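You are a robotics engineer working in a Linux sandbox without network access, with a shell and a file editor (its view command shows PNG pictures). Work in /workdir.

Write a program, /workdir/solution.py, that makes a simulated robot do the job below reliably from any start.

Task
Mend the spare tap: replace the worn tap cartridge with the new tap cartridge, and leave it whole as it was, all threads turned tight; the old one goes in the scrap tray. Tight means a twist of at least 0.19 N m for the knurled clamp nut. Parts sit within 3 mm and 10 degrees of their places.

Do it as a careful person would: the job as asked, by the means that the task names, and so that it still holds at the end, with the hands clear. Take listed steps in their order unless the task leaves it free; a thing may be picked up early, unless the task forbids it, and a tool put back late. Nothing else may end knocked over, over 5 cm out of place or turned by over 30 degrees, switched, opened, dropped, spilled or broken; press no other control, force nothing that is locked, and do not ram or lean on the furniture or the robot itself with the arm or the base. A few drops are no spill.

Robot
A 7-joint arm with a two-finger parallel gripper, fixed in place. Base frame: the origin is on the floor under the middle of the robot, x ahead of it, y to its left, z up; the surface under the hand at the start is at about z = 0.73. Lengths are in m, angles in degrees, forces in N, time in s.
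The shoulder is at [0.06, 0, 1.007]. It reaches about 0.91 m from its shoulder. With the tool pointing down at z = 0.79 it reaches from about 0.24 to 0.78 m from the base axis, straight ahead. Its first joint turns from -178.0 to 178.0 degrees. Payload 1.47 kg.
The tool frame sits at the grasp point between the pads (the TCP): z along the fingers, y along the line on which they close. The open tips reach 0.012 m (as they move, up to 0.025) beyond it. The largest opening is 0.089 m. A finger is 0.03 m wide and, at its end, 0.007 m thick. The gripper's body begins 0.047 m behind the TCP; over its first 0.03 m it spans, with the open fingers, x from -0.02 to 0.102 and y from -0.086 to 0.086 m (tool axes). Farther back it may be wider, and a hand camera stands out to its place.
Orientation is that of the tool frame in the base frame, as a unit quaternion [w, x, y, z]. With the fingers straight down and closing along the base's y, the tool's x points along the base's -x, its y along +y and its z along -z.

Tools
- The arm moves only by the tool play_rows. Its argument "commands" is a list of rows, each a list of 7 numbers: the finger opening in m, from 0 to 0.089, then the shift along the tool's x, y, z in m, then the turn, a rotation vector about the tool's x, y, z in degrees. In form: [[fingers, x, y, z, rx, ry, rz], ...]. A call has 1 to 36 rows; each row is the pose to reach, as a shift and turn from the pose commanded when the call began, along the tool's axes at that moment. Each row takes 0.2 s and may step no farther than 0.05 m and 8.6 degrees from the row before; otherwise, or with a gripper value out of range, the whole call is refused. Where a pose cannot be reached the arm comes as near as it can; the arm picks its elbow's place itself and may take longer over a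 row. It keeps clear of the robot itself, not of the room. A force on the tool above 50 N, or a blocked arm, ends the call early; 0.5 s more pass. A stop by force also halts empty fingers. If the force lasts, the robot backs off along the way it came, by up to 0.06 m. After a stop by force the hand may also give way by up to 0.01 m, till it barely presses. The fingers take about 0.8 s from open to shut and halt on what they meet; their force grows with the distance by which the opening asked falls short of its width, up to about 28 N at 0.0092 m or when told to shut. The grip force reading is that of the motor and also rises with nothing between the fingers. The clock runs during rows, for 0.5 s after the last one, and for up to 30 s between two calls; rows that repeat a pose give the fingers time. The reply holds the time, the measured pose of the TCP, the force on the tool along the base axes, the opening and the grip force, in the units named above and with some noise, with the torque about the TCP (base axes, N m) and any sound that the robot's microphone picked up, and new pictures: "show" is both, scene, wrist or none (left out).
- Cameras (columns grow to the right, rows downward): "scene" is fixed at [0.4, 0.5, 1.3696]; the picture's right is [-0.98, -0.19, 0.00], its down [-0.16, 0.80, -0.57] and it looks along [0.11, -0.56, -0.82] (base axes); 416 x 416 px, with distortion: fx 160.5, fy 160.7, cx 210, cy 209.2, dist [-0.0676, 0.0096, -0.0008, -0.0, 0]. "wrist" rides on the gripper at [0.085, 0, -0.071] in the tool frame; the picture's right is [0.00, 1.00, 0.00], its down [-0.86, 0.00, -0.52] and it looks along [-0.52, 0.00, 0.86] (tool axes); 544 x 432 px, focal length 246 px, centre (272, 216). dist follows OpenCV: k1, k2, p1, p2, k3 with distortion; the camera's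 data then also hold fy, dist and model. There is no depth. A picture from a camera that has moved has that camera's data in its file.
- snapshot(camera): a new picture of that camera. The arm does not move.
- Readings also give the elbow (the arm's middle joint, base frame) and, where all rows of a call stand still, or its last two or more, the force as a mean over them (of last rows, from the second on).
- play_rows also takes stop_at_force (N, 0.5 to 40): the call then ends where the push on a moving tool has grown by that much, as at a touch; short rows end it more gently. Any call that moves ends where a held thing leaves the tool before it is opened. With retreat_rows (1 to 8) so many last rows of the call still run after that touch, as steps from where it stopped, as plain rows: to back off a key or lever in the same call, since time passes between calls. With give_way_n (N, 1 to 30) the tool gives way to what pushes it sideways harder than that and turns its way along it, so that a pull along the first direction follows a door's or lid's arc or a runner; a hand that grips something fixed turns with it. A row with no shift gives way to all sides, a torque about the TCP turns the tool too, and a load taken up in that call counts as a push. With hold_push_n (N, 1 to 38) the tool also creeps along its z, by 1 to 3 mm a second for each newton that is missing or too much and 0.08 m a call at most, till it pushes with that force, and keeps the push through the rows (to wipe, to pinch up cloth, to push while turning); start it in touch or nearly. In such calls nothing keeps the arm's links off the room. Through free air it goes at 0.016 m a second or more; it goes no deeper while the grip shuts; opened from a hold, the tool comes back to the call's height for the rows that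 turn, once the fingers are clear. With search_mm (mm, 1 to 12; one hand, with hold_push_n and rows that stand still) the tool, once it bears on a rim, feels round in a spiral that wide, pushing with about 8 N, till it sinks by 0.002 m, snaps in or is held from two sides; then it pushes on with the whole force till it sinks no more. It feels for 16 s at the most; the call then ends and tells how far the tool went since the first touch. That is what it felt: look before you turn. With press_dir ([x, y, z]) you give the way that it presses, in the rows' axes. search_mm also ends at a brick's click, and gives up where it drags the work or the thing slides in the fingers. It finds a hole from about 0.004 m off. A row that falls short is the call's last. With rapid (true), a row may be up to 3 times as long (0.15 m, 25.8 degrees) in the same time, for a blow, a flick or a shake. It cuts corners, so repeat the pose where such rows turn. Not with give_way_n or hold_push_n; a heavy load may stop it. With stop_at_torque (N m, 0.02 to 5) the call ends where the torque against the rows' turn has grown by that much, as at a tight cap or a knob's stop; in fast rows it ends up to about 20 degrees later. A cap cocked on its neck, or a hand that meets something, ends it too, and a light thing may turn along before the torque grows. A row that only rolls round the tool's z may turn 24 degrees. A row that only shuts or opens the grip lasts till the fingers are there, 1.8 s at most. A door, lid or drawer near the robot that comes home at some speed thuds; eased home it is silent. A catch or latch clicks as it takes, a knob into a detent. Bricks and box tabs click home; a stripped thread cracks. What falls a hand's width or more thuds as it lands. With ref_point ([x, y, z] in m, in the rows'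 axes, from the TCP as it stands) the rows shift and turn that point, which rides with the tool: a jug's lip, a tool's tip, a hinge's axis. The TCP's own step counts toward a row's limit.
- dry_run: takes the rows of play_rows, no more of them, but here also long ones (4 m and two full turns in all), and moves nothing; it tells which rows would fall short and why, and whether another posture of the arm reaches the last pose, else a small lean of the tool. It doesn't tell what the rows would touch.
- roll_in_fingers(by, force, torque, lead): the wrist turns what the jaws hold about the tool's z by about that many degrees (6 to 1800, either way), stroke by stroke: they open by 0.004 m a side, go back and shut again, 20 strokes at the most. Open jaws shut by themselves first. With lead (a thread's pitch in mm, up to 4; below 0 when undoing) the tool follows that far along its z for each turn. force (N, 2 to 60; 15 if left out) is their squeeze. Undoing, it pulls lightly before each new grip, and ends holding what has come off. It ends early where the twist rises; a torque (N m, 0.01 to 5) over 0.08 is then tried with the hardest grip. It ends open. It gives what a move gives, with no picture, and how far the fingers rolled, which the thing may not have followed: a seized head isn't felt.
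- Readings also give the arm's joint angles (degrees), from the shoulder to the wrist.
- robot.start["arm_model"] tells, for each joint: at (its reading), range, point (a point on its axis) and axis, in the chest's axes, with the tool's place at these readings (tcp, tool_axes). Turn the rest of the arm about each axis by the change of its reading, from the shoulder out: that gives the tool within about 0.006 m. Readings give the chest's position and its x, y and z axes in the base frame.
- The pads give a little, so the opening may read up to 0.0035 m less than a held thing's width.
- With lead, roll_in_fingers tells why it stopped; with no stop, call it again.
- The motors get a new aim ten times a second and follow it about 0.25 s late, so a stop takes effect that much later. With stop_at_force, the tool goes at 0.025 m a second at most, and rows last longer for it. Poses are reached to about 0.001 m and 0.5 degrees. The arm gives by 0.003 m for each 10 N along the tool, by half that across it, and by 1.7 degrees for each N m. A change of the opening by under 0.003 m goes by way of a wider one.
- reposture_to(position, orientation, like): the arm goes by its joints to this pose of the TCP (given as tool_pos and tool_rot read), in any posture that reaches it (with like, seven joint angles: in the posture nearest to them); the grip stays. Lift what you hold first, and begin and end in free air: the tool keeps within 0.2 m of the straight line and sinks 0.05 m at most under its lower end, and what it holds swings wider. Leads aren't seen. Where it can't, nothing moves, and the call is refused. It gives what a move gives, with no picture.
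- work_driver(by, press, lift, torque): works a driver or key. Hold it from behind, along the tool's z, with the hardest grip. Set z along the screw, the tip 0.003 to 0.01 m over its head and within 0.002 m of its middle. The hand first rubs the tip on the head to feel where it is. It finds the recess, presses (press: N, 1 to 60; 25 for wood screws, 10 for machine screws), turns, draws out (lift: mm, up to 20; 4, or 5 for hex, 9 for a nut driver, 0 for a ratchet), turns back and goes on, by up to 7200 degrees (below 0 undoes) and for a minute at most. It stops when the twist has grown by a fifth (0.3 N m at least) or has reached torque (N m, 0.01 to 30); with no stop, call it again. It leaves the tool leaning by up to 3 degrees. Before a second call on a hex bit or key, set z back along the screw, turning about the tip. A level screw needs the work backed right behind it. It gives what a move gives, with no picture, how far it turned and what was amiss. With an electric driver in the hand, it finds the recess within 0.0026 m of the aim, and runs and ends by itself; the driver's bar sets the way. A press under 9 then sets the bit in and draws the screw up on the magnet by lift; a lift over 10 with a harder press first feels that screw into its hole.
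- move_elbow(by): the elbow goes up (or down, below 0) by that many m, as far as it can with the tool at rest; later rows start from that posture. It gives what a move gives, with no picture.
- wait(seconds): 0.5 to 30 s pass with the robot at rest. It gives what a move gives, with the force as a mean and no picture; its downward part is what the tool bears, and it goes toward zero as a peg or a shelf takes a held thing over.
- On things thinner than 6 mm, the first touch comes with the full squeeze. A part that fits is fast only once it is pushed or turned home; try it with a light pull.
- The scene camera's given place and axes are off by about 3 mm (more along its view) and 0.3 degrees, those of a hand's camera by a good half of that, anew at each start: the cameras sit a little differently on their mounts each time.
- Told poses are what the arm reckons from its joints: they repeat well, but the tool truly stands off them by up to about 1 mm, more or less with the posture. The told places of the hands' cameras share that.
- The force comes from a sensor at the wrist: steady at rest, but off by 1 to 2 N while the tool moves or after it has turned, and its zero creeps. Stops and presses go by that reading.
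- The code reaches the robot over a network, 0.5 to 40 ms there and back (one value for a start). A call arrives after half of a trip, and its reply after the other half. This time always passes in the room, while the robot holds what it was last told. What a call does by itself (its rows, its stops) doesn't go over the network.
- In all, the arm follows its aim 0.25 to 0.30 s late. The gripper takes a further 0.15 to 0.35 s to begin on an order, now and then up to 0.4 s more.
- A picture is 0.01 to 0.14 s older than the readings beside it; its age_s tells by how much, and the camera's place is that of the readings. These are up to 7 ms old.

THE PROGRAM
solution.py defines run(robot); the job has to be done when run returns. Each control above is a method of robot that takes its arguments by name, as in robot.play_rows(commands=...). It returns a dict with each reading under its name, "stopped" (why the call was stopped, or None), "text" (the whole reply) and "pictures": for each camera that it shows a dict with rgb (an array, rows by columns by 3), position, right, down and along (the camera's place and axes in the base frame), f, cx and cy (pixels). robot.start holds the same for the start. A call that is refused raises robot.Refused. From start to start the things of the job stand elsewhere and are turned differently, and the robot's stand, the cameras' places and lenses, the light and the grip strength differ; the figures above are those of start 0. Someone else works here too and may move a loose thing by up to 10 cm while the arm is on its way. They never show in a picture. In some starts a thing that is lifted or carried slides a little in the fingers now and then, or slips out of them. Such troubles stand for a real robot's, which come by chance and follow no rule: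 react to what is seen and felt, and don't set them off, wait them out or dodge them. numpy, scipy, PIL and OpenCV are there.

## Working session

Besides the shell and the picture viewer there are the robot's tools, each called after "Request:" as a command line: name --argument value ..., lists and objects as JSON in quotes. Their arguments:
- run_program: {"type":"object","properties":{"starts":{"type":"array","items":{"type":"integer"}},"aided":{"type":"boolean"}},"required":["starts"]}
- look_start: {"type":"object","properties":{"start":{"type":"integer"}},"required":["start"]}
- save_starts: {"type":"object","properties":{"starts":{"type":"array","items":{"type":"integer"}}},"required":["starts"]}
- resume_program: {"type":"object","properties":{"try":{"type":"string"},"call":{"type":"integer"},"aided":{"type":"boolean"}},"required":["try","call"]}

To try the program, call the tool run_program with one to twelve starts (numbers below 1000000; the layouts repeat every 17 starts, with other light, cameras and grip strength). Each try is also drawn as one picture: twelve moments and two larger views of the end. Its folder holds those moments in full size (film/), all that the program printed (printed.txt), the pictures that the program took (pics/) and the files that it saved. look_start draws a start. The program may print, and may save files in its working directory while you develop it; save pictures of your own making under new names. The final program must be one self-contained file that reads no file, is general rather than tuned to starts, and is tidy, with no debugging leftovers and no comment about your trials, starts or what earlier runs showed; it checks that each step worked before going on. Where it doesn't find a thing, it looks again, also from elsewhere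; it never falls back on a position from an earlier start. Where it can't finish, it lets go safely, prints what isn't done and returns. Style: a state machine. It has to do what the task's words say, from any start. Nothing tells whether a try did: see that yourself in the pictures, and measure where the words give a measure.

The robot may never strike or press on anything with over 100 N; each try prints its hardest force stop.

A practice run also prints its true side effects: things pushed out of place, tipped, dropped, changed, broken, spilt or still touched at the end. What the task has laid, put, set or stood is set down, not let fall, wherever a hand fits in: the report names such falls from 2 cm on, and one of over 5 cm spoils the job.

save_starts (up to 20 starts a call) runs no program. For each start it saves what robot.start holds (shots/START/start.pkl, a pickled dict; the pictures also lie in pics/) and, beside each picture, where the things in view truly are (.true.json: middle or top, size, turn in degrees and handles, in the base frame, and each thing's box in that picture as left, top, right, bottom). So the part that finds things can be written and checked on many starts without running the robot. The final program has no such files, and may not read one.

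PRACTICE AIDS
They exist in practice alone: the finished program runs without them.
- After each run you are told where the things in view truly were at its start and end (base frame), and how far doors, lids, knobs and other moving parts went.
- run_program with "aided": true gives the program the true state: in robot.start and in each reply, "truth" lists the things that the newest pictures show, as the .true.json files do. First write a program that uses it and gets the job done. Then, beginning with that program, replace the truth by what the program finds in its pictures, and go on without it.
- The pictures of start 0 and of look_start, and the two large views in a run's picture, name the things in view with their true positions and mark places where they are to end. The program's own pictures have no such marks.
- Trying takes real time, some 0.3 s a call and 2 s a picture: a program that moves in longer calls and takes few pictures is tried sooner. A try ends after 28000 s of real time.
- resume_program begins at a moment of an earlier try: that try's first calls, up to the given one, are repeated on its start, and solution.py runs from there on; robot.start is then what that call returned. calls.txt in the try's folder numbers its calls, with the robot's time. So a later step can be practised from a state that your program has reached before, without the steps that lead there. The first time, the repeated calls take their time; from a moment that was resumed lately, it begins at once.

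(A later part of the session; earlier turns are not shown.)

```bash
cd /workdir && cat src/50_map.py src/60_arm.py
```

```text
# ---------------------------------------------------------------- the bench and what stands on it

def texture(view):
    """A picture's fine detail, scaled to about the same strength everywhere, and that strength."""
    light = np.log(view.rgb.mean(axis=2) + 0.2)
    detail = (light - cv2.GaussianBlur(light, (0, 0), 2.5)) * view.clear
    return detail / np.sqrt(cv2.blur(detail ** 2, (9, 9)).clip(0) + 0.008 ** 2), abs(detail)


def stereo_points(view, neighbours, low, high):
    """Where the detail of a view lies, found by matching it with other views level by level."""
    detail, strength = texture(view)
    rows, columns = np.nonzero(strength[::2, ::2] > 0.015)
    pixels = 2 * np.stack([columns, rows], axis=1)
    corners = view.centre + np.array([[-90, -90], [90, -90], [90, 90], [-90, 90]])
    levels = view.camera.p[2] - 1 / np.linspace(*1 / (view.camera.p[2] - np.array([low, high])), 110)
    match = np.zeros((len(levels), len(pixels)), np.float32)
    for other in neighbours:
        theirs = texture(other)[0]
        for i, z in enumerate(levels):
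            warp = cv2.getPerspectiveTransform(np.float32(other.project(view.on_level(corners, z))), np.float32(corners))
            product = detail * cv2.warpPerspective(theirs, warp, detail.shape[::-1])
            match[i] += cv2.blur(product, (11, 11))[2 * rows, 2 * columns] / len(neighbours)
    best = match.argmax(axis=0)
    rival = np.where(abs(np.arange(len(levels))[:, None] - best) > 4, match, 0).max(axis=0)
    sure = (match.max(axis=0) > np.maximum(0.6, rival + 0.15)) & (best > 0) & (best < len(levels) - 1)
    return view.on_level(pixels[sure], levels[best[sure]])


def standing_points(views, bench_z):
    """Points of what stands on the bench, from a row of views; each is borne out by a second view."""
    clouds = [stereo_points(view, (before, after), bench_z - 0.04, bench_z + 0.29)
              for before, view, after in zip(views, views[1:], views[2:])]
    kept = []
    for i, cloud in enumerate(clouds):
        others = cKDTree(np.concatenate(clouds[:i] + clouds[i + 1:]))
        kept.append(cloud[others.query(cloud, 4, distance_upper_bound=0.01)[0][:, -1] < 0.01])
    return np.concatenate(kept)


def sloping_face(points, frame):
    """The largest unbroken group of points that lie on a leaflet facing along a frame's x, and where its foot is."""
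    local = frame.inverse().apply(points)
    feet = local[:, 0] + LEAFLET_SLOPE * local[:, 2]
    counts, bins = np.histogram(feet, np.arange(-0.5, 0.3, 0.002))
    foot = bins[ndimage.gaussian_filter1d(counts.astype(float), 1.5).argmax()] + 0.001
    on_face = np.array([i for i in np.argsort(local[:, 1]) if abs(feet[i] - foot) < 0.005], int)
    group = max(np.split(on_face, 1 + np.flatnonzero(np.diff(local[on_face, 1]) > 0.12)), key=len)
    return local[group], foot, frame


def find_leaflets(points, tap, middle):
    """Poses of the leaflets. Only their print shows, so each is placed by the end nearer to the middle of the views."""
    points, poses = thinned(points[points[:, 2] > tap.p[2] + 0.03], 0.006), []
    frames = [Pose(tap.p, turn(z=tap.yaw + yaw)) for yaw in range(-40, 41)]
    while len(poses) < 4:
        face, foot, frame = max((sloping_face(points, frame) for frame in frames), key=lambda found: len(found[0]))
        if len(face) < 50 or np.ptp(face[:, 2]) < 0.09:
            break
        ends = face[[2, -3], 1] + np.array([1, -1]) * LEAFLET.width / 2
        side = ends[np.argmin(abs(face[[2, -3], 1] - frame.inverse().apply(middle)[1]))]
        poses.append(frame @ Pose(np.array([foot, side, 0])))
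        points = points[outside_by(LEAFLET.solids, poses[-1].inverse().apply(points)) > 0.012]
    return poses


class Bench:
    """The bench around the tap: where it is bare, what stands on it, and where the job's things are."""
    CELL = 0.01
    CORNER = np.array([-0.45, -0.7])  # of the mapped area, in the tap's frame
    SIZE = (90, 150)

    def __init__(self, tap):
        self.tap, self.z = tap, float(tap.p[2])
        self.things = {TAP: tap, **{part: self.seat(part) for part in (WORN, NUT, COVER, HANDLE)}}
        self.clutter, self.leaflets = np.zeros((0, 3)), []
        cells = np.moveaxis(np.indices(self.SIZE), 0, -1) * self.CELL + self.CORNER
        self.cells = tap.apply(np.dstack([cells, np.zeros(self.SIZE)]))
        self.to_edge, self.uncovered = np.zeros(self.SIZE), np.ones(self.SIZE, bool)
        self.wall = -0.16  # how far behind the tap the room is known to reach

    def seat(self, part):
        return self.tap.shifted(UP * part.seat)

    def cell(self, points):
        index = np.round((self.tap.inverse().apply(points)[..., :2] - self.CORNER) / self.CELL).astype(int)
        return tuple(np.clip(index, 0, np.array(self.SIZE) - 1).T)

    def find_edges(self, views):
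        """Follows the white top from the tap, which stands square on it, to its front edge and its ends."""
        white = sum(sample(view.colour("white"), view.project(self.cells)) for view in views)
        seen = sum(sample(view.clear, view.project(self.cells)) for view in views)
        white = ndimage.binary_opening(white > 0.7 * seen + 0.3, iterations=2)
        labels, _ = ndimage.label(white)
        x, y, _ = np.moveaxis(self.tap.inverse().apply(self.cells), -1, 0)
        top = np.isin(labels, labels[white & (np.hypot(x, y) < 0.12)])
        if not top.any():
            raise Trouble("no bare bench is seen around the tap")
        front = np.median((x * top).max(axis=0)[top.any(axis=0) & (abs(y[0]) < 0.3)])
        strip = (x[:, 0] > 0) & (x[:, 0] < front)
        left, right = np.median((y * top)[strip].min(axis=1)), (y * white)[strip].max()
        self.to_edge = np.min([front - x, y - left, right - y], axis=0) + self.CELL / 2

    def chart(self, rows):
        """Finds the bench's edges and the things on it that are not the job's, from rows of views."""
        views = sum(rows, [])
        self.find_edges(views)
        points = np.concatenate([standing_points(row, self.z) for row in rows])
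        points = points[points[:, 2] - self.z > np.where(self.to_edge[self.cell(points)] > 0.03, 0.012, 0.05)]
        for shape, pose in self.things.items():
            points = points[outside_by(shape.solids, pose.inverse().apply(points)) > 0.022]
        self.leaflets = find_leaflets(points, self.tap, np.mean([view.tool.p for view in views], axis=0))
        self.uncovered = self.to_edge > -0.02
        for pose in self.leaflets:
            points = points[outside_by(LEAFLET.solids, pose.inverse().apply(points)) > 0.012]
            local = pose.inverse().apply(self.cells)
            self.uncovered &= (local[..., 0] > -0.01) | (abs(local[..., 1]) > LEAFLET.width / 2 - 0.03)
        heights = np.zeros(self.SIZE)
        np.maximum.at(heights, self.cell(points), points[:, 2] - self.z)
        heights = ndimage.grey_closing(heights, size=(3, 5))
        self.clutter = np.concatenate([(self.cells + (heights - below)[..., None] * UP)[heights > below]
                                       for below in np.arange(0, 0.3, 0.015)])
        self.wall = min(self.wall, self.tap.inverse().apply(self.known_points())[:, 0].min() + 0.015)

    def past_wall(self, points):
        """How far points reach behind the rearmost thing on the bench, where a wall may stand."""
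        return max(0.0, self.wall - self.tap.inverse().apply(points)[:, 0].min())

    def known_points(self, without=None):
        known = list(self.things.items()) + [(LEAFLET, pose) for pose in self.leaflets]
        return np.concatenate([pose.apply(shape.skin) for shape, pose in known if shape is not without])

    def obstacles(self, without=None):
        return np.r_[self.clutter, self.known_points(without)]

    def gap(self, shape, pose, obstacles):
        """How near a shape comes to the obstacles, up to 0.03."""
        local = pose.inverse().apply(obstacles)
        local = local[np.all((local > shape.points.min(axis=0) - 0.03) & (local < shape.points.max(axis=0) + 0.03), axis=1)]
        return float(outside_by(shape.solids, local).min(initial=0.03))

    def cluttered(self, shape, pose):
        """Whether a thing at this pose would be in the middle of something else that was seen on the bench."""
        return np.sum(outside_by(shape.solids, pose.inverse().apply(self.clutter)) < -0.004) > 2

    def note(self, shape, pose):
        """Records where a thing was found. What had been mapped in that very place was the thing itself."""
        if self.cluttered(shape, pose):
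            self.clutter = self.clutter[outside_by(shape.solids, pose.inverse().apply(self.clutter)) > 0.02]
        self.things[shape] = pose

    def free_spots(self, near):
        """(cost, place) of bare places around the tap; it is cheap to be near a point and far from edges and things."""
        spots = self.cells[self.uncovered & (self.to_edge > 0.04) & (np.indices(self.SIZE).sum(axis=0) % 2 == 0)]
        room = cKDTree(self.obstacles()[:, :2]).query(spots[:, :2])[0]
        costs = (4 * np.linalg.norm(spots[:, :2] - near[:2], axis=1) + 1.5 * ramp(room, 0.05, 0.03)
                 + np.interp(self.to_edge[self.cell(spots)], [0.04, 0.06, 0.12], [1.5, 0.45, 0]))
        usable = (room > 0.03) & (np.linalg.norm(spots - self.tap.p, axis=1) < 0.38)
        return list(zip(costs[usable], spots[usable]))

    def tray_spots(self):
        """(cost, place) of places in the tray; its middle is cheapest."""
        spots = box(range(-30, 31, 15), range(-20, 21, 10), [TRAY_FLOOR / MM])
        return list(zip(40 * np.linalg.norm(spots[:, :2], axis=1), self.things[TRAY].apply(spots)))

    def in_tray(self, shape, pose):
        if TRAY not in self.things:
            return False
        local = (self.things[TRAY].inverse() @ pose).apply(shape.points)
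        return bool(np.all(abs(local[:, :2]) < TRAY.points[:, :2].max(axis=0)) and local[:, 2].min() < 0.012)


# ---------------------------------------------------------------- the arm

class Linkage:
    """The arm's joints, used to tell which poses it can take with its elbow up."""

    def __init__(self, start):
        model = start["arm_model"]
        chest = Pose(np.array(start["chest position"], float), np.array(start["chest axes"], float).T)
        self.at, self.range = np.array(model["at"], float), np.array(model["range"], float)
        self.points, self.axes = chest.apply(np.array(model["point"])), np.array(model["axis"]) @ chest.R.T
        self.tool = chest @ Pose(np.array(model["tcp"]), np.array(model["tool_axes"]).T)
        self.shoulder, elbow, wrist = self.points[[0, 3, 5]]
        self.span = np.linalg.norm(elbow - self.shoulder) + np.linalg.norm(wrist - elbow) - 0.004
        self.wrist = self.tool.inverse().apply(wrist)

    def azimuth(self, point):
        return bearing(point - self.shoulder)

    def within_reach(self, pose):
        """The pose, drawn towards the base if the arm would be stretched there."""
        outward, fingers = heading(self.azimuth(pose.p)), pose.R[:, 2]
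        across = np.cross(fingers, np.cross(outward, fingers))
        wrist = pose.p + self.wrist[2] * fingers - np.hypot(*self.wrist[:2]) * across / np.linalg.norm(across)
        most = np.sqrt(max(self.span ** 2 - (wrist[2] - self.shoulder[2]) ** 2, 0.1))
        return pose.shifted(-outward * max(0.0, flat_distance(wrist, self.shoulder) - most))

    def forward(self, joints):
        link, points, axes = Pose(np.zeros(3)), [], []
        for point, axis, change in zip(self.points, self.axes, joints - self.at):
            points.append(link.apply(point))
            axes.append(link.R @ axis)
            R = turn(*axis * change)
            link = link @ Pose(point - R @ point, R)
        return link @ self.tool, np.array(points), np.array(axes)

    def solve(self, pose):
        """Joint angles for a pose, with the third joint at zero; None if it is out of easy reach."""
        azimuth = self.azimuth(pose.p)
        joints = np.array([azimuth, 10, 0, 70, 0, 60, wrap(azimuth - tool_angles(pose.R)[0] - 180)], float)
        for _ in range(40):
            tool, points, axes = self.forward(joints)
            error = np.r_[pose.p - tool.p, 0.3 * cv2.Rodrigues(pose.R @ tool.R.T)[0][:, 0]]
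            if np.linalg.norm(error) < 0.002:
                joints[6] = wrap(joints[6])
                within = np.all((joints > self.range[:, 0] + 12) & (joints < self.range[:, 1] - 12))
                return joints if within and 36 < joints[3] < 162 and abs(joints[4]) < 75 and joints[5] > 8 else None
            J = np.hstack([np.cross(axes, tool.p - points), 0.3 * axes]).T * [1, 1, 0, 1, 1, 1, 1]
            change = np.degrees(J.T @ np.linalg.solve(J @ J.T + 5e-4 * np.eye(6), error))
            joints += change * min(1.0, 20 / abs(change).max())
        return None

    def forearm(self, pose):
        points = self.forward(self.solve(pose))[1]
        return np.linspace(points[5], points[3], 8)

    def strain(self, pose):
        """0 for an easy pose, about 1 with a joint near its end, infinite out of reach."""
        joints = self.solve(pose)
        if joints is None:
            return np.inf
        return float(ramp(abs(joints[3:]), np.array([55, 30, 25, 125]), np.array([30, 75, 8, 165])).sum())


class Arm:
    """Moves in the base frame. aim is the commanded pose and pose the measured one."""

    def __init__(self, robot):
        self.robot, self.linkage = robot, Linkage(robot.start)
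        self.mount = Pose(np.zeros(3))  # correction of the hand camera's told place
        self.held_width = None
        self.read(robot.start)
        self.aim, self.opening = self.pose, min(self.width, WIDE)

    def read(self, reply):
        w, x, y, z = reply["tool_rot"]
        self.pose = Pose(np.array(reply["tool_pos"], float), Rotation.from_quat([x, y, z, w]).as_matrix())
        self.width, self.joints = float(reply["grip_width"]), np.array(reply["joint angles"], float)
        self.force = np.array(reply.get("mean force") or reply["contact_force"], float)
        self.twist = float(reply["wrist_torque"][2])
        self.stopped, self.heard = reply["stopped"] or "", str(reply.get("heard", ""))

    def arrived(self, reply, aim):
        """Takes in a move's reply. Where the arm has stopped or given way, it now aims at where it is."""
        self.read(reply)
        off = self.pose.inverse() @ aim
        astray = np.linalg.norm(off.p) > 0.005 + 0.0003 * np.linalg.norm(self.force) or np.linalg.norm(turn_vector(off.R)) > 4
        self.aim = self.pose if self.stopped or astray else aim
        if self.held_width and ("left the tool" in self.stopped or self.width < 0.4 * self.held_width):
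            raise Slipped("it slipped out of the fingers")

    def play(self, rows, **options):
        """Plays rows of shift and turn; returns whether a stop that was asked for ended them."""
        reply = self.robot.play_rows(commands=[[self.opening, *map(float, row)] for row in rows], **options)
        self.arrived(reply, self.aim @ Pose(np.array(rows[-1][:3], float), turn(*rows[-1][3:])))
        short = "out of reach" in reply["text"]
        if short or "hold_push_n" in options:
            self.aim = self.pose
        if short or (self.stopped and not options):
            raise Trouble("the arm did not get there: " + (self.stopped or "out of reach"))
        return bool(self.stopped)

    def follow(self, poses, step=0.03, turn_step=7.5, **options):
        """Goes through poses by steps no longer than these."""
        path = [self.aim]
        for pose in poses:
            last = path[-1]
            shift, spin = pose.p - last.p, turn_vector(pose.R @ last.R.T)
            count = int(max(np.linalg.norm(shift) / step, np.linalg.norm(spin) / turn_step)) + 1
            path += [Pose(last.p + shift * k, turn(*spin * k) @ last.R) for k in np.arange(1, count + 1) / count]
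        path = path[1:]
        while path:
            rows = []
            while path and len(rows) < 36 and (not rows or np.linalg.norm(rows[-1][3:]) < 165):
                change = self.aim.inverse() @ path.pop(0)
                rows.append(np.r_[change.p, turn_vector(change.R)])
            if self.play(rows, **options):
                return True
        return False

    def shift(self, by, step=0.015, **options):
        return self.follow([self.aim.shifted(by)], step, **options)

    def feel(self, by, force=3.0, step=0.002):
        """Shifts slowly; returns whether it touched something."""
        return self.shift(by, step, stop_at_force=force)

    def centre_on(self, point):
        """Takes out what the joints' friction leaves of a sideways error."""
        for _ in range(4):
            error = at_height(point - self.pose.p, 0)
            if np.linalg.norm(error) < 0.4 * MM:
                break
            self.shift(0.5 * error, 0.003)

    def roll(self, by, rate, rise=0.0, **options):
        """Turns about the fingers' axis, clockwise from above, by rate degrees a row."""
        count = int(np.ceil(abs(by) / rate))
        return self.play([[0, 0, -rise * k, 0, 0, by * k] for k in np.arange(1, count + 1) / count], **options)

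    def grip(self, opening):
        self.opening = float(min(opening, WIDE))
        if opening > 0:
            self.held_width = None
        self.play([np.zeros(6)])

    def rest(self, seconds=0.5):
        self.arrived(self.robot.wait(seconds=seconds), self.aim)

    def reposture(self, pose, like=None):
        """Goes by the joints to a pose in free air, in the posture nearest to these angles or else elbow up."""
        x, y, z, w = Rotation.from_matrix(pose.R).as_quat().tolist()
        like = self.linkage.solve(pose) if like is None else like
        self.arrived(self.robot.reposture_to(position=pose.p.tolist(), orientation=[w, x, y, z], like=like.tolist()), pose)
        if self.stopped:
            raise Trouble("the arm did not get there: " + self.stopped)

    def raise_elbow(self):
        """Brings the elbow, which swings aside as the wrist rolls, up again by steps so short that the tool stays."""
        now, upright = self.joints, self.linkage.solve(self.aim)
        if upright is not None and abs(now[2]) > 35 and abs(upright[6] - now[6]) < 90:
            stray = np.linalg.norm(self.linkage.forward((now + upright) / 2)[0].p - self.aim.p)
            for k in np.linspace(0, 1, int(np.sqrt(stray / 0.003)) + 2)[1:]:
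                self.reposture(self.aim, now + k * (upright - now))

    def way_to(self, goal):
        """Poses from the aim to a goal, turning the way that keeps the wrist off its stops."""
        joints, shoulder = self.linkage.solve(goal), self.linkage.shoulder
        if joints is None:
            raise Trouble("the place is out of reach")
        first = tool_angles(self.aim.R)
        change = wrap(tool_angles(goal.R) - first)
        natural = self.linkage.azimuth(goal.p) - self.linkage.azimuth(self.aim.p) + self.joints[6] - joints[6]
        change[0] += 360 * round((natural - change[0]) / 360)
        way = []
        for k in np.linspace(0, 1, int(max(flat_distance(goal.p, self.aim.p) / 0.02, abs(change).max() / 14)) + 2):
            p = self.aim.p + k * (goal.p - self.aim.p)
            nearest = min(0.3, flat_distance(self.aim.p, shoulder), flat_distance(goal.p, shoulder))
            p += heading(self.linkage.azimuth(p)) * max(0.0, nearest - flat_distance(p, shoulder))
            way.append(Pose(p, tool_turn(*first + k * change)))
        return way

    def look(self):
        picture = self.robot.snapshot(camera="wrist")["pictures"]["wrist"]
        return View(picture, self.pose, self.width, self.mount)
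```

```bash
cd /workdir && cat src/70_skills.py
```

```text
# ---------------------------------------------------------------- skills

SURE, LIKELY, FAINT = 0.42, 0.25, 0.15  # agreement of a pose with the pictures
SPARE = 0.022  # how much wider than a part the fingers open
LEANS = (-32.0, 58.0)  # how far the hand can lean with its finger tips at the bench
STROKE = 220.0  # how far the wrist rolls for each grip on the nut
CRAMPED = 12.0  # awkwardness of a pose in which the hand may graze something


def cheapest(options, extra, limit=CRAMPED):
    """Of (cost, option) pairs, the option that costs least with its extra cost; None if none is under the limit."""
    best = None
    for cost, option in sorted(options, key=lambda pair: pair[0]):
        if cost > limit - 0.05:
            break
        cost += extra(option, limit - cost)
        if cost < limit:
            best, limit = option, cost
    return best


def quarters_left(part, in_hand, lean):
    """The lean at which to set a pinched part down next, and the quarter turns then left till it stands."""
    axis = DOWN @ in_hand.R[:, 2]
    upright, middle = -np.degrees(np.arctan2(axis[0], axis[2])), np.mean(LEANS)
    if part is HANDLE:  # its lever has to pass over the top
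        sense = np.sign((tool_turn(0, upright - 90) @ in_hand.R)[2, 0])
        upright = lean + sense * (135 + wrap(sense * (upright - lean) - 135))
    else:
        upright = middle + wrap(upright - middle)
    if abs(upright - middle) < 46 + part.settles:
        return upright - np.clip(upright, -part.settles, part.settles) * (abs(upright) > 20), 0
    left = round((upright - middle) / 90)
    return upright - 90 * left, left


class Hand:
    """What the hand can do at the bench: travel, look, grip and set down."""

    def __init__(self, arm, bench):
        self.arm, self.bench = arm, bench
        self.held = self.in_hand = self.pinched = self.doubted = None
        self.balked = []  # poses on the way to which the hand met something

    # Moving about

    def clearance(self, tool, obstacles, opening=None):
        hand = hand_shape(round(self.arm.width if opening is None else opening, 3))
        gaps = [self.bench.gap(hand, tool, obstacles)]
        if self.held:
            gaps.append(self.bench.gap(self.held, tool @ self.in_hand, obstacles))
        return min(gaps)

    def awkwardness(self, tools, obstacles, opening, limit):
        """0 for poses with room to spare, above them too; infinite where that cost would pass the limit."""
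        cost, linkage = 0.0, self.arm.linkage
        if any(flat_distance(linkage.within_reach(tool).p, tool.p) > 0.03 for tool in tools):
            return np.inf
        for tool in tools:
            gap = min(self.clearance(tool.shifted(UP * rise), obstacles, opening) for rise in (0, 0.025, 0.05))
            cost += np.interp(gap, [-0.01, 0, 0.002, 0.006, 0.014, 0.022], [5 * CRAMPED, CRAMPED, 6, 1.6, 0.4, 0])
            cost += sum(CRAMPED * ramp(flat_distance(tool.p, other.p), 0.03, 0.01) * ramp(np.sum(tool.R * other.R), 2.7, 2.95)
                        for other in self.balked)
            if cost > limit or self.bench.past_wall(tool.apply(hand_shape(round(opening, 3)).points)):
                return np.inf
        for tool in tools:
            cost += max(linkage.strain(tool.shifted(UP * rise)) for rise in (0, 0.06))
            if cost > limit:
                return np.inf
            if tool.tilt < 170:
                forearm = linkage.forearm(tool)
                if min(cKDTree(forearm).query(obstacles)[0].min(), forearm[:, 2].min() - self.bench.z) < 0.075:
                    return np.inf
        return cost

    def lowest_clear(self, tool, obstacles, margin=0.018):
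        """The pose, drawn off the wall and raised till the hand and what it holds are clear of everything."""
        points = tool.apply(hand_shape(round(self.arm.width, 3)).points)
        if self.held:
            points = np.r_[points, (tool @ self.in_hand).apply(self.held.points)]
        tool = tool.shifted(UP * max(0.0, self.bench.z + margin - points[:, 2].min())
                            + self.bench.tap.R[:, 0] * self.bench.past_wall(points))
        while self.clearance(tool, obstacles) < margin:
            tool = self.arm.linkage.within_reach(tool.shifted(UP * 0.01))
        return tool

    def travel(self, goal):
        """Goes to a pose, over whatever stands in the way."""
        self.arm.raise_elbow()
        way, obstacles = self.arm.way_to(goal), self.bench.obstacles()
        floor = min(way[0].p[2], goal.p[2])
        way[1:-1] = [Pose(at_height(pose.p, floor), pose.R) for pose in way[1:-1]]
        way = [self.lowest_clear(pose, obstacles) for pose in way]
        apart = abs(np.subtract.outer(np.arange(len(way)), np.arange(len(way))))
        heights = (np.array([pose.p[2] for pose in way]) - 0.03 * np.maximum(apart - 1, 0)).max(axis=1)
        path = [self.arm.linkage.within_reach(Pose(at_height(pose.p, z), pose.R)) for pose, z in zip(way, heights)]
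        self.arm.follow(path + [goal], 0.014 if self.held else 0.03)

    def over(self, point, roll, height):
        """The fingers pointing down over a point, with the wrist's last joint near roll."""
        return Pose(point + UP * height, tool_turn(self.arm.linkage.azimuth(point) - 180 - roll))

    def back_off(self):
        """Rises clear of what is near."""
        self.arm.follow([self.lowest_clear(self.arm.pose.shifted(UP * 0.01), self.bench.obstacles())], 0.012)

    # Looking

    def look_around(self, point, height, rolls=(-120, 0, 120)):
        """Pictures of a place from all round."""
        views, linkage = [], self.arm.linkage
        for roll in sorted(rolls, reverse=bool(self.arm.joints[6] > 0)):
            tool = linkage.within_reach(self.over(point, roll, height + 0.06)).shifted(UP * -0.06)
            tool = self.lowest_clear(tool, self.bench.obstacles(), 0.025)
            if linkage.solve(tool) is not None:
                self.travel(tool)
                views.append(self.arm.look())
        return views

    def candidates(self, shape, views, middle, radius, fallen=True):
        """(agreement, pose) of the fits of a thing that stands or lies on the bench, the best first."""
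        floor = self.bench.z
        grid = level_grid(middle, radius, [floor + 0.016])
        fits = [best_fit(shape, views, [resting(shape, R, place, floor) for R in attitudes(shape, fallen)], SLIDING)
                for place in likely_places(shape, views, grid[self.bench.uncovered[self.bench.cell(grid)]], 4)]
        return sorted(((score, pose) for score, pose in fits
                       if score > SURE or (score > FAINT and not self.bench.cluttered(shape, pose))), key=lambda fit: -fit[0])

    def search(self, *arguments):
        return next(iter(self.candidates(*arguments)), (0.0, None))

    def find_again(self, shape, views):
        """(agreement, pose) of a standing thing: where it was or, if it has been moved, near there."""
        pose = self.bench.things[shape]
        fit = best_fit(shape, views, [pose], SLIDING)
        return fit if fit[0] > SURE else max(fit, self.search(shape, views, pose.p, 0.14, False), key=lambda f: f[0])

    def track(self, views):
        """Notes things near the hand that the pictures show to have been moved; returns whether there were any."""
        changed = False
        for shape, pose in list(self.bench.things.items()):
            if shape is not TAP and abs(pose.p[2] - self.bench.z) < 0.002 and flat_distance(pose.p, self.arm.pose.p) < 0.25:
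                score, found = self.find_again(shape, views)
                if score > SURE and flat_distance(found.p, pose.p) > 0.006:
                    self.bench.note(shape, found)
                    changed = True
        return changed

    def inspect(self, shape, place):
        """The pose of a thing near a place, from a close look all round; None if it is not there."""
        views = self.look_around(at_height(place, self.bench.z), 0.115)
        self.track(views)
        score, pose = self.search(shape, views, place, 0.12)
        if shape.rests and (score < SURE or self.bench.gap(shape, pose, self.bench.obstacles(shape)) < 0.004):
            places = likely_places(shape, views, level_grid(place, 0.05, self.bench.z + np.array([0.016, 0.028, 0.04])), 2)
            starts = [resting(shape, R, middle) for middle in places for R in attitudes(shape, True, True)]
            rival, leaning = best_fit(shape, views, starts, LOOSE)
            if rival > 1.12 * score:
                score, pose = rival, leaning
        if score < LIKELY:
            return None
        return right_way_round(shape, pose, views) if shape.holes else pose

    def look_for(self, shape, middle):
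        """Looks for a thing on the bench around a place; returns whether it was found."""
        self.bench.things.pop(shape, None)
        if not self.held:
            self.arm.grip(WIDE)
        views = self.look_around(at_height(middle, self.bench.z), 0.24)
        self.track(views)
        for _, guess in self.candidates(shape, views, middle, 0.3)[:2]:
            pose = self.inspect(shape, guess.apply(shape.middle))
            if pose:
                self.bench.note(shape, pose)
                return True
        return False

    def look_along_bench(self, shape):
        if not any(self.look_for(shape, self.bench.tap.apply(np.array([0.02, side, 0]))) for side in (0.15, -0.12, 0.38)):
            raise Lost(f"the {shape.name} is nowhere to be seen")

    def still_there(self, shape, pose, view):
        """A thing's pose as one close view shows it; None if it is not where it should be."""
        score, seen = best_fit(shape, [view], [pose], sliding(shape, pose))
        return seen if score > FAINT and flat_distance(seen.apply(shape.middle), pose.apply(shape.middle)) < 0.006 else None

    def last_look(self, shape, pose, view):
        """As still_there; but glare can hide a thing from one side, so a place found twice from all round is trusted."""
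        seen = self.still_there(shape, pose, view)
        if seen is None and self.doubted is not None and flat_distance(self.doubted, pose.p) < 0.004:
            seen = pose
        self.doubted = None if seen else pose.p
        if seen is None:
            raise Trouble(f"the {shape.name} is no longer where it was seen")
        return seen

    # Gripping

    def close_on(self, shape, pose, width):
        """Shuts the fingers on a part; they centre it between them."""
        self.arm.grip(0.0)
        if abs(self.arm.width - width) > 0.0045:
            self.arm.grip(width + SPARE)
            raise Trouble(f"the fingers missed the {shape.name}")
        self.arm.held_width = self.arm.width
        self.held, self.in_hand, self.pinched = shape, self.arm.pose.inverse() @ pose, None
        self.bench.things.pop(shape, None)

    def let_go(self, spare=SPARE):
        """Opens the fingers; returns where the part stands."""
        pose = self.bench.things[self.held] = self.arm.pose @ self.in_hand
        self.held = None
        self.arm.grip(self.arm.width + spare)
        return pose

    def reach_down(self, tool):
        """Lowers the open fingers round a part."""
        self.arm.centre_on(tool.p)
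        if self.arm.feel(UP * (tool.p[2] - self.arm.pose.p[2]), 4, 0.004):
            if self.arm.pose.p[2] > tool.p[2] + 0.004:
                self.balked.append(tool)
                raise Trouble("the fingers met something on the way down")
            self.arm.shift(UP * MM)

    def top_grip(self, part, pose, fitting):
        """The easiest grip from above on a standing part, in the part's frame; None if there is no room."""
        if part.round:
            yaws = tool_angles(self.arm.aim.R)[0] - pose.yaw + np.arange(0, 360, 15)
        else:
            yaws = (0, 180, -15, 15, 165, 195) if part is HANDLE else (0, 90, 180, 270)
        obstacles, seat = self.bench.obstacles(part), self.bench.seat(part)

        def extra(grip, limit):
            later = self.arm.linkage.strain(seat @ grip) if fitting and part is not NUT else 0.0
            return later + self.awkwardness([pose @ grip], obstacles, part.grip[1] + SPARE, limit)

        return cheapest([(0.0, Pose(UP * part.grip[0], tool_turn(yaw))) for yaw in yaws], extra)

    def pads_at(self, point, R, width):
        """The pose with the ends of the pads on either side of a point, but off the bench."""
        tool = Pose(point - R[:, 2] * (tip_reach(width) - 0.005), R)
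        lowest = tool.apply(np.concatenate(gripper_blocks(width)[:2]))[:, 2].min()
        return tool.shifted(UP * max(0.0, self.bench.z + 0.0015 - lowest))

    def pinch_options(self, part, pose):
        """(cost, (tool pose, pinch, opening)) of the grips on a part as it lies; those that can stand it up are cheap."""
        for pinch in part.pinches:
            point, lines, width = pinch
            for line in np.r_[lines, np.negative(lines)] @ pose.R.T:
                cant = np.degrees(np.arcsin(np.clip(line[2], -1, 1)))
                for lean in (*LEANS, -16, 0, 14, 28, 43) * int(abs(cant) < (16 if lines is ACROSS else 40)):
                    R = turn(z=bearing(line) - 90) @ turn(x=cant) @ tool_turn(0, lean)
                    tool = self.pads_at(pose.apply(np.array(point)), R, width)
                    cost = abs(lean) / 200 + abs(cant) / 15
                    if part is not WORN and pose.tilt > 30:
                        later, left = (0, 0) if lines is ALONG else quarters_left(part, tool.inverse() @ pose, lean)
                        cost += abs(later) / 100 + abs(left) if pinch[0] == part.pinches[0][0] else 4.5
                    for spare in (SPARE, 0.01):
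                        yield cost + (lines is ALONG) + 0.5 * (spare < SPARE), (tool, pinch, min(width + spare, WIDE))

    def pinch(self, part, pose):
        """Grips a part with the ends of the pads, however it lies."""
        obstacles, own = self.bench.obstacles(part), pose.apply(part.skin)

        def extra(option, limit):
            tool, _, opening = option
            if min(self.clearance(tool.shifted(UP * rise), own, opening) for rise in (0, 0.015)) < 0.001:
                return np.inf
            return self.awkwardness([tool], obstacles, opening, limit)

        choice = cheapest(self.pinch_options(part, pose), extra, 4 * CRAMPED)
        if choice is None:
            raise Trouble(f"there is no room to grip the {part.name}")
        tool, pinch, opening = choice
        self.arm.grip(opening)
        self.travel(tool.shifted(UP * 0.05))
        view = self.arm.look()
        if showing(part, pose, [view]):
            self.last_look(part, pose, view)
        self.reach_down(tool)
        self.close_on(part, pose, pinch[2])
        self.pinched = pinch

    def placing(self, spot, R):
        """The pose, turned by R, in which the held part rests on a spot."""
        points = (Pose(np.zeros(3), R) @ self.in_hand).apply(self.held.points)
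        return Pose(spot - at_height((points.min(axis=0) + points.max(axis=0)) / 2, points[:, 2].min()), R)

    def best_place(self, spots, slants):
        """(spot, yaw) where the held part can be set down, in easy reach, with the hand at each (lean, cant)."""
        obstacles, now = self.bench.obstacles(), tool_angles(self.arm.aim.R)[0]
        options = [(cost + ramp(flat_distance(spot, self.arm.linkage.shoulder), 0.55, 0.7) + abs(change) / 2000,
                    (spot, now + change)) for cost, spot in spots for change in range(-160, 181, 20)]

        def extra(option, limit):
            tools = [self.placing(option[0], tool_turn(option[1], *slant)) for slant in slants]
            return self.awkwardness(tools, obstacles, min(self.arm.width + SPARE, WIDE), limit)

        choice = cheapest(options, extra)
        if choice is None:
            raise Trouble(f"there is no room to put the {self.held.name} down")
        return choice

    def find_place(self, spots, *slants):
        """Hovers over the best of some spots, and chooses again if things there turn out to have been moved."""
        for _ in range(3):
            spot, yaw = self.best_place(spots(), slants)
            self.travel(self.placing(spot, tool_turn(yaw, *slants[0])).shifted(UP * 0.04))
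            if not self.track([self.arm.look()]):
                return spot, yaw
        raise Trouble("the things on the bench do not stay where they are seen")

    def free_place(self, *slants):
        """(spot, yaw) of a bare place near the hand, from which the held part can be picked up again."""
        near = self.arm.pose.p
        return self.find_place(lambda: self.bench.free_spots(near), *slants, (0, 0))

    def set_down(self, spot, R):
        """Carries the held part to a spot and lowers it till it rests."""
        tool = self.placing(spot, R)
        self.travel(tool.shifted(UP * 0.025))
        if not self.arm.feel(UP * -0.04) or self.arm.pose.p[2] > tool.p[2] + 0.016:
            self.bench.clutter = np.r_[self.bench.clutter, [spot]]
            raise Trouble(f"the {self.held.name} did not come to rest where it should")

    def put_right(self):
        """Puts the held part on a free spot: on its foot if the grip allows, or else as it is held."""
        part, (_, lean, cant) = self.held, tool_angles(self.arm.pose.R)
        if self.pinched is HANDLE.pinches[1]:
            return self.tip_over()
        if abs(self.in_hand.R[1, 2]) < 0.3 and (self.pinched is part.pinches[0] or not quarters_left(part, self.in_hand, lean)[1]):
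            return self.upend()
        spot, yaw = self.free_place((lean, cant))
        self.set_down(spot, tool_turn(yaw, lean, cant))
        return self.let_go(0.012)

    def upend(self):
        """Stands the pinched part on its foot, a quarter turn at a time, never quite letting it free."""
        part, (middle, _, width) = self.held, self.held.pinches[0]
        while True:
            lean, left = quarters_left(part, self.in_hand, tool_angles(self.arm.pose.R)[1])
            leans = [lean, LEANS[left < 0]] if left else [lean]
            spot, yaw = self.free_place(*[(angle, 0) for angle in leans])
            self.set_down(spot, tool_turn(yaw, lean))
            if not left:
                return self.let_go()
            pose = self.let_go(0.008)
            swing = [self.pads_at(pose.apply(np.array(middle)), tool_turn(yaw, angle), width) for angle in np.linspace(*leans, 19)]
            if self.arm.follow([tool.shifted(UP * 0.002) for tool in swing], stop_at_force=12):
                raise Trouble("the hand met something while it leaned over")
            self.close_on(part, pose, width)
            self.pinched = part.pinches[0]

    def tip_over(self):
        """Sets a handle that was pinched on its side down well past its balance, so that it settles upright."""
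        cant = max((-58, 58), key=lambda angle: (tool_turn(0, 0, angle) @ self.in_hand.R)[2, 2])
        lean = min(range(-30, 60, 5), key=lambda angle: abs((tool_turn(0, angle, cant) @ self.in_hand.R)[2, 0]))
        spot, yaw = self.free_place((lean, cant))
        self.set_down(spot, tool_turn(yaw, lean, cant))
        pose = self.let_go(0.016)
        self.arm.shift(-0.04 * self.arm.aim.R[:, 2], 0.003)
        return pose

    def top_on_tap(self, part, leeway=0.012):
        """Feels how far over its seated height a part's top is; None if it is not on the tap."""
        opening = 0.022 if part.holes else 0.0
        top = self.bench.seat(part).p + UP * (part.height + tip_reach(opening))
        if self.arm.pose.p[2] < top[2] + leeway:
            self.arm.shift(UP * (top[2] + leeway - self.arm.aim.p[2]))
        self.arm.grip(opening)
        if not self.arm.feel(top + UP * leeway - self.arm.aim.p, 2.5, 0.004):
            if not self.arm.feel(UP * -(leeway + 0.02), 2.5, 0.001):
                return None
        excess = self.arm.pose.p[2] - top[2]
        self.arm.shift(UP * 0.012)
        return excess
```

```bash
cd /workdir && cat src/80_job.py
```

```text
# ---------------------------------------------------------------- the job

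class State(Enum):
    FIND_TAP = auto()
    MEASURE_TAP = auto()
    MAP_BENCH = auto()
    GRIP_ON_TAP = auto()
    UNSCREW = auto()
    PULL_OFF = auto()
    PUT_ASIDE = auto()
    SCRAP = auto()
    FIND_KEY = auto()
    PICK_UP = auto()
    SEAT = auto()
    TIGHTEN = auto()
    CHECK_SEAT = auto()
    DECIDE = auto()
    RECOVER = auto()
    LOCATE = auto()
    STAND_UP = auto()
    WITHDRAW = auto()
    GIVE_UP = auto()
    END = auto()


class Job:
    """The state machine. Each state is the method of its name and returns the next state."""
    BENCH_GUESS = 0.73
    PATIENCE = 60  # states that one step may take

    def __init__(self, robot):
        self.arm = Arm(robot)
        self.bench = self.hand = None
        self.steps = ([("take off", part) for part in (HANDLE, COVER, NUT)] + [("scrap", WORN)]
                      + [("fit", part) for part in (NEW, NUT, COVER, HANDLE)])
        self.mapped = self.key_known = False
        self.last_seen = self.failed_in = None
        self.effort = self.troubles = 0

    def run(self):
        state = State.FIND_TAP
        while state is not State.END:
            self.effort += 1
            if self.effort + 2 * self.troubles > self.PATIENCE:
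                state = State.GIVE_UP
            try:
                state = getattr(self, state.name.lower())()
            except (Trouble, self.arm.robot.Refused) as trouble:
                print(f"{state.name}: {trouble}")
                state = self.after_trouble(state, trouble)

    def after_trouble(self, state, trouble):
        if isinstance(trouble, Slipped):
            self.hand.held = self.arm.held_width = None
            self.last_seen = self.arm.pose.p
        self.failed_in = state
        self.troubles += 10 if isinstance(trouble, Lost) else 1
        return State.END if state is State.GIVE_UP else State.RECOVER

    @property
    def task(self):
        return self.steps[0][0]

    @property
    def part(self):
        return self.steps[0][1]

    def step_done(self):
        self.steps.pop(0)
        self.effort = self.troubles = 0
        return State.DECIDE

    def place_tap(self, handle):
        self.bench = Bench(handle.shifted(-UP * HANDLE.seat))
        self.hand = Hand(self.arm, self.bench)

    # Finding things

    def find_tap(self):
        arm, top = self.arm, self.BENCH_GUESS + TAP_HEIGHT
        arm.shift(UP * max(0.0, top + 0.2 - arm.aim.p[2]), 0.03)
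        arm.grip(WIDE)
        for radius, azimuths in ((0.4, range(-10, 91, 20)), (0.44, range(110, -91, -20))):
            views = []
            for azimuth in azimuths:
                pose = Pose(at_height(arm.linkage.shoulder + radius * heading(azimuth), top + 0.22), tool_turn(azimuth - 35))
                arm.reposture(pose)
                views.append(arm.look())
            dots = [view.on_level(pair, top) for view in views for pair in view.dot_pairs()]
            starts = [Pose((red + blue) / 2 - UP * HANDLE.height, turn(z=bearing(red - blue) + 90)) for red, blue in dots]
            grid = level_grid(arm.linkage.shoulder, 0.75, [top - HANDLE.height / 2], 0.008)
            starts += [resting(HANDLE, R, place) for place in likely_places(HANDLE, views, grid, 2) for R in attitudes(HANDLE)]
            score, handle = best_fit(HANDLE, views, [pose for pose in starts if len(showing(HANDLE, pose, views)) > 1], LEVEL)
            if score > LIKELY:
                self.place_tap(handle)
                return State.MEASURE_TAP
        raise Trouble("the tap is not seen")

    def measure_tap(self):
        """Fixes the tap's axis and heading by sight, and its height by touch."""
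        self.arm.reposture(self.hand.over(at_height(self.arm.pose.p, self.bench.z), 0, 0.36))
        views = self.hand.look_around(self.bench.tap.p, TAP_HEIGHT + 0.09)
        score, handle = best_fit(HANDLE, views, [self.bench.seat(HANDLE)], LEVEL)
        if score < LIKELY:
            raise Trouble("the handle is not where it seemed to be")
        self.place_tap(handle)
        self.hand.travel(Pose(handle.p + UP * 0.075, self.arm.aim.R))
        excess = self.hand.top_on_tap(HANDLE)
        if excess is None:
            raise Trouble("the handle is not felt where it was seen")
        self.arm.grip(WIDE)
        views += self.hand.look_around(self.bench.tap.p, TAP_HEIGHT + 0.035)
        self.arm.mount, handle = calibrate(views, handle.shifted(UP * excess))
        self.place_tap(handle)
        return State.MAP_BENCH

    def sweep(self, sides, lean, opening):
        """A row of views along the bench."""
        tap, linkage, views = self.bench.tap, self.arm.linkage, []
        self.arm.grip(opening)
        for side in sides:
            point = tap.apply(np.array([0.07, side, 0.32]))
            azimuth, radius = linkage.azimuth(point), np.clip(flat_distance(point, linkage.shoulder), 0.33, 0.6)
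            yaw = azimuth + min(wrap(tap.yaw + 170 - azimuth), -30)
            self.hand.travel(Pose(at_height(linkage.shoulder + radius * heading(azimuth), point[2]), tool_turn(yaw, lean)))
            views.append(self.arm.look())
        return views

    def map_bench(self):
        tap, sides = self.bench.tap, np.linspace(-0.15, 0.5, 11)
        rows = [self.sweep(sides, 10, WIDE), self.sweep(sides[::-1] + 0.03, -10, 0.0)]
        views = sum(rows, [])
        for shape in (NEW, TRAY):
            score, pose = self.hand.search(shape, views, tap.p, 0.6, False)
            if score > LIKELY:
                self.bench.things[shape] = pose
        self.bench.chart(rows)
        for shape in (NEW, TRAY):
            if shape not in self.bench.things:
                self.hand.look_along_bench(shape)
        self.mapped = True
        return State.DECIDE

    def decide(self):
        """Chooses what to do for the current step from where its part is."""
        if not self.steps:
            return State.WITHDRAW
        part, pose = self.part, self.bench.things.get(self.part)
        if pose is None:
            return State.LOCATE
        self.last_seen = pose.p
        if pose.p[2] > self.bench.z + 0.07:
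            return State.GRIP_ON_TAP
        if self.task == "scrap" and self.bench.in_tray(part, pose):
            return self.step_done()
        if pose.tilt > 1 or abs(pose.p[2] - self.bench.z) > 0.002:
            return State.STAND_UP
        if self.task == "take off" and not self.bench.in_tray(part, pose):
            return self.step_done()
        return State.FIND_KEY if part is NEW and not self.key_known else State.PICK_UP

    # Taking the tap apart

    def grip_on_tap(self):
        part, pose = self.part, self.bench.things[self.part]
        if part.round:
            tool = self.hand.over(pose.p, STROKE / 2 if part is NUT else 0, part.grip[0])
        else:
            grips = [pose @ Pose(UP * part.grip[0], tool_turn(yaw)) for yaw in (0, 180)]
            tool = min(grips, key=self.arm.linkage.strain)
        self.arm.grip(part.grip[1] + SPARE + (0.02 if self.troubles else 0))
        self.hand.travel(tool.shifted(UP * 0.04))
        self.hand.reach_down(tool)
        self.hand.close_on(part, pose, part.grip[1])
        return State.UNSCREW if part is NUT else State.PULL_OFF

    def regrip(self, roll, place):
        """Lets go of the nut, rolls the wrist to this angle and grips it again with the TCP at a place."""
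        pose = self.hand.let_go(0.012)
        self.arm.shift(place - self.arm.aim.p)
        self.arm.roll(roll - self.arm.joints[6], 20)
        self.hand.close_on(NUT, pose, NUT.grip[1])

    def unscrew(self):
        """Turns the nut up stroke by stroke, with a light pull after each."""
        first = self.arm.pose.p
        for stroke in range(1, 2 * THREAD_TURNS * 360 // int(STROKE)):
            self.arm.roll(-STROKE, 8, PITCH * STROKE / 360, stop_at_torque=1.5 if stroke == 1 else 0.3)
            if not self.arm.feel(UP * 0.007, 9, 0.0008):
                return State.PULL_OFF
            self.regrip(STROKE / 2, first + UP * PITCH * min(stroke * STROKE / 360, THREAD_TURNS))
        raise Trouble("the clamp nut does not come off its thread")

    def pull_off(self):
        if self.arm.feel(UP * (self.part.entry + 0.004), 18):
            raise Trouble(f"the {self.part.name} does not come off")
        self.hand.back_off()
        return State.SCRAP if self.task == "scrap" else State.PUT_ASIDE

    def confirm_resting(self, pose, floor):
        """Rises from a part that was just set down and sees that it has stayed there."""
        part, self.key_known, self.last_seen = self.part, False, pose.p
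        self.arm.shift(UP * 0.045)
        R = turn(z=pose.yaw) if pose.tilt < 45 else pose.R
        seen = self.hand.still_there(part, resting(part, R, pose.apply(part.middle), floor), self.arm.look())
        if seen is None:
            return State.LOCATE
        self.bench.things[part] = seen
        return State.DECIDE

    def put_aside(self):
        spot, yaw = self.hand.free_place()
        self.hand.set_down(spot, tool_turn(yaw))
        return self.confirm_resting(self.hand.let_go(), self.bench.z)

    def scrap(self):
        hand, things, lean = self.hand, self.bench.things, tool_angles(self.arm.aim.R)[1]
        if TRAY not in things:
            hand.look_along_bench(TRAY)
        spot, yaw = hand.find_place(self.bench.tray_spots, (lean, 0))
        try:
            hand.last_look(TRAY, things[TRAY], self.arm.look())
        except Trouble:
            hand.look_for(TRAY, spot)
            return State.SCRAP
        hand.set_down(spot, tool_turn(yaw, lean))
        return self.confirm_resting(hand.let_go(), self.bench.z + TRAY_FLOOR)

    # Putting it together

    def find_key(self):
        pose = self.bench.things[NEW]
        self.arm.grip(0.06)
        views = self.hand.look_around(pose.p, 0.115)
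        score, pose = best_fit(NEW, views, [pose], SLIDING)
        if score < LIKELY:
            return State.LOCATE
        yaw = key_direction(pose, views)
        if yaw is None:
            yaw = key_direction(pose, self.hand.look_around(pose.p, 0.115, (-150, -60, 60)))
        if yaw is None:
            return State.STAND_UP
        self.bench.things[NEW], self.key_known = Pose(pose.p, turn(z=yaw)), True
        return State.PICK_UP

    def pick_up(self):
        part, pose, hand = self.part, self.bench.things[self.part], self.hand
        grip = hand.top_grip(part, pose, self.task == "fit")
        if grip is None:
            return State.STAND_UP
        self.arm.grip(part.grip[1] + SPARE)
        hand.travel((pose @ grip).shifted(UP * 0.045))
        views = [self.arm.look()]
        seen = hand.last_look(part, pose, views[0])
        self.arm.follow([(seen @ grip).shifted(UP * 0.04)])
        hand.reach_down(seen @ grip)
        views.append(self.arm.look())
        hand.close_on(part, refine(part, seen, views, sliding(part, seen)), part.grip[1])
        hand.in_hand.p[1] = 0.0
        return {"fit": State.SEAT, "scrap": State.SCRAP, "take off": State.PUT_ASIDE}[self.task]

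    def seat(self):
        part, arm, hand = self.part, self.arm, self.hand
        seat = self.bench.seat(part).shifted(UP * PITCH * THREAD_TURNS * (part is NUT))
        if part is NUT:
            R = hand.over(seat.p, -STROKE / 2, 0).R
        else:
            R = tool_turn(tool_angles(seat.R @ hand.in_hand.R.T)[0])
        tool = Pose(seat.p - R @ hand.in_hand.p, R)

        def excess():
            return arm.pose.p[2] - tool.p[2]

        hand.travel(hand.lowest_clear(tool, self.bench.obstacles()))
        if not arm.feel(UP * (part.entry + 0.006 - excess()), 3, 0.004):
            arm.centre_on(tool.p)
            arm.feel(UP * -(excess() + 0.004), 4)
        if excess() > 0.003:
            arm.play(np.zeros((5, 6)), hold_push_n=6, search_mm=4)
        for twist in (10, -20, 35, -50):
            if part is NEW and excess() > 0.011:
                arm.roll(twist, 1.5, hold_push_n=4, stop_at_torque=0.1)
        if excess() > 0.011:
            raise Trouble(f"the {part.name} does not go home")
        if part is NUT:
            if excess() > 0.003:
                arm.centre_on(tool.p)
            return State.TIGHTEN
        arm.feel(UP * -0.008, 9, 0.001)
        hand.let_go()
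        return State.CHECK_SEAT

    def tighten(self):
        """Runs the nut down stroke by stroke, slowly near the end, till it resists."""
        arm, turned = self.arm, 0.0
        while turned < 2 * THREAD_TURNS * 360:
            yaw = arm.pose.yaw
            if turned == 0:
                resists = arm.roll(STROKE, 8, hold_push_n=5, stop_at_torque=0.22)
            elif turned < THREAD_TURNS * 360 - STROKE - 60:
                resists = arm.roll(STROKE, 8, -PITCH * STROKE / 360, stop_at_torque=0.2)
            else:
                resists = any(arm.roll(STROKE / 2, 3.1, -PITCH * STROKE / 720, stop_at_torque=0.17) for _ in range(2))
            turned += (yaw - arm.pose.yaw + 10) % 360 - 9
            place = self.bench.seat(NUT).p + UP * (NUT.grip[0] + PITCH * max(0.0, THREAD_TURNS - turned / 360))
            self.regrip(-STROKE / 2, place)
            if resists and self.nip_up():
                self.hand.let_go()
                return State.CHECK_SEAT
            if resists:
                turned += 30
                self.regrip(-STROKE / 2, place)
        raise Trouble("the clamp nut does not take its thread")

    def nip_up(self):
        """Turns by small steps; returns whether the twist has passed what tight means, with a good margin."""
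        self.arm.rest()
        zero = self.arm.twist
        if not self.arm.roll(30, 1.0, stop_at_torque=TIGHT):
            return False
        for _ in range(20):
            self.arm.roll(1.2, 1.2)
            if self.arm.twist - zero > 1.9 * TIGHT:
                return True
        return self.arm.twist - zero > 1.5 * TIGHT

    def check_seat(self):
        part = self.part
        excess = self.hand.top_on_tap(part)
        if excess is None or excess < -0.003:
            return State.LOCATE
        seat = self.bench.things[part] = self.bench.seat(part).shifted(UP * excess)
        if excess > 0.0018:
            raise Trouble(f"the {part.name} stands {excess / MM:.1f} mm proud")
        if part is HANDLE:
            self.arm.grip(WIDE)
            score, seen = best_fit(part, [self.arm.look()], [seat], SLIDING)
            if score > LIKELY and abs(wrap(seen.yaw - seat.yaw)) > 6:
                raise Trouble("the handle sits askew")
        return self.step_done()

    def withdraw(self):
        self.hand.travel(Pose(self.bench.tap.apply(np.array([0.1, 0, 0.33])), self.arm.aim.R))
        print("The tap is mended and the worn cartridge is in the scrap tray.")
        return State.END

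    # When something has gone wrong

    def recover(self):
        self.arm.rest(2.0)
        if not self.mapped:
            return State.FIND_TAP
        if self.hand.held and self.failed_in in (State.UNSCREW, State.PULL_OFF, State.TIGHTEN):
            self.hand.let_go()
        self.hand.back_off()
        if self.hand.held:
            return State.STAND_UP
        self.failed_in = None
        return State.LOCATE if self.steps else State.WITHDRAW

    def locate(self):
        """Finds a part that is not where it was: on the bench nearby, back on the tap, or farther off."""
        part, hand, self.key_known = self.part, self.hand, False
        if not hand.look_for(part, self.last_seen):
            hand.travel(hand.over(self.bench.tap.p, 0, TAP_HEIGHT + 0.07))
            excess = hand.top_on_tap(part, 0.035)
            if excess is not None and excess > -0.003:
                self.bench.things[part] = self.bench.seat(part).shifted(UP * excess)
            else:
                hand.back_off()
                hand.look_along_bench(part)
        return State.DECIDE

    def stand_up(self):
        """Takes a part that has fallen over, or stands awkwardly, and stands it on a free spot."""
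        part, hand = self.part, self.hand
        if not hand.held:
            hand.pinch(part, self.bench.things[part])
        if part is WORN and self.failed_in is not State.SCRAP:
            return State.SCRAP
        self.failed_in, self.last_seen = None, hand.put_right().p
        self.arm.shift(UP * 0.045)
        return State.LOCATE

    def give_up(self):
        print("Not done: " + "; ".join(f"{task} the {part.name}" for task, part in self.steps))
        if self.hand and self.hand.held:
            self.arm.feel(UP * (self.bench.z - self.arm.pose.p[2]), 3, 0.004)
            self.hand.let_go()
        self.arm.shift(UP * max(0.0, self.BENCH_GUESS + TAP_HEIGHT + 0.09 - self.arm.pose.p[2]))
        return State.END


def run(robot):
    Job(robot).run()
```

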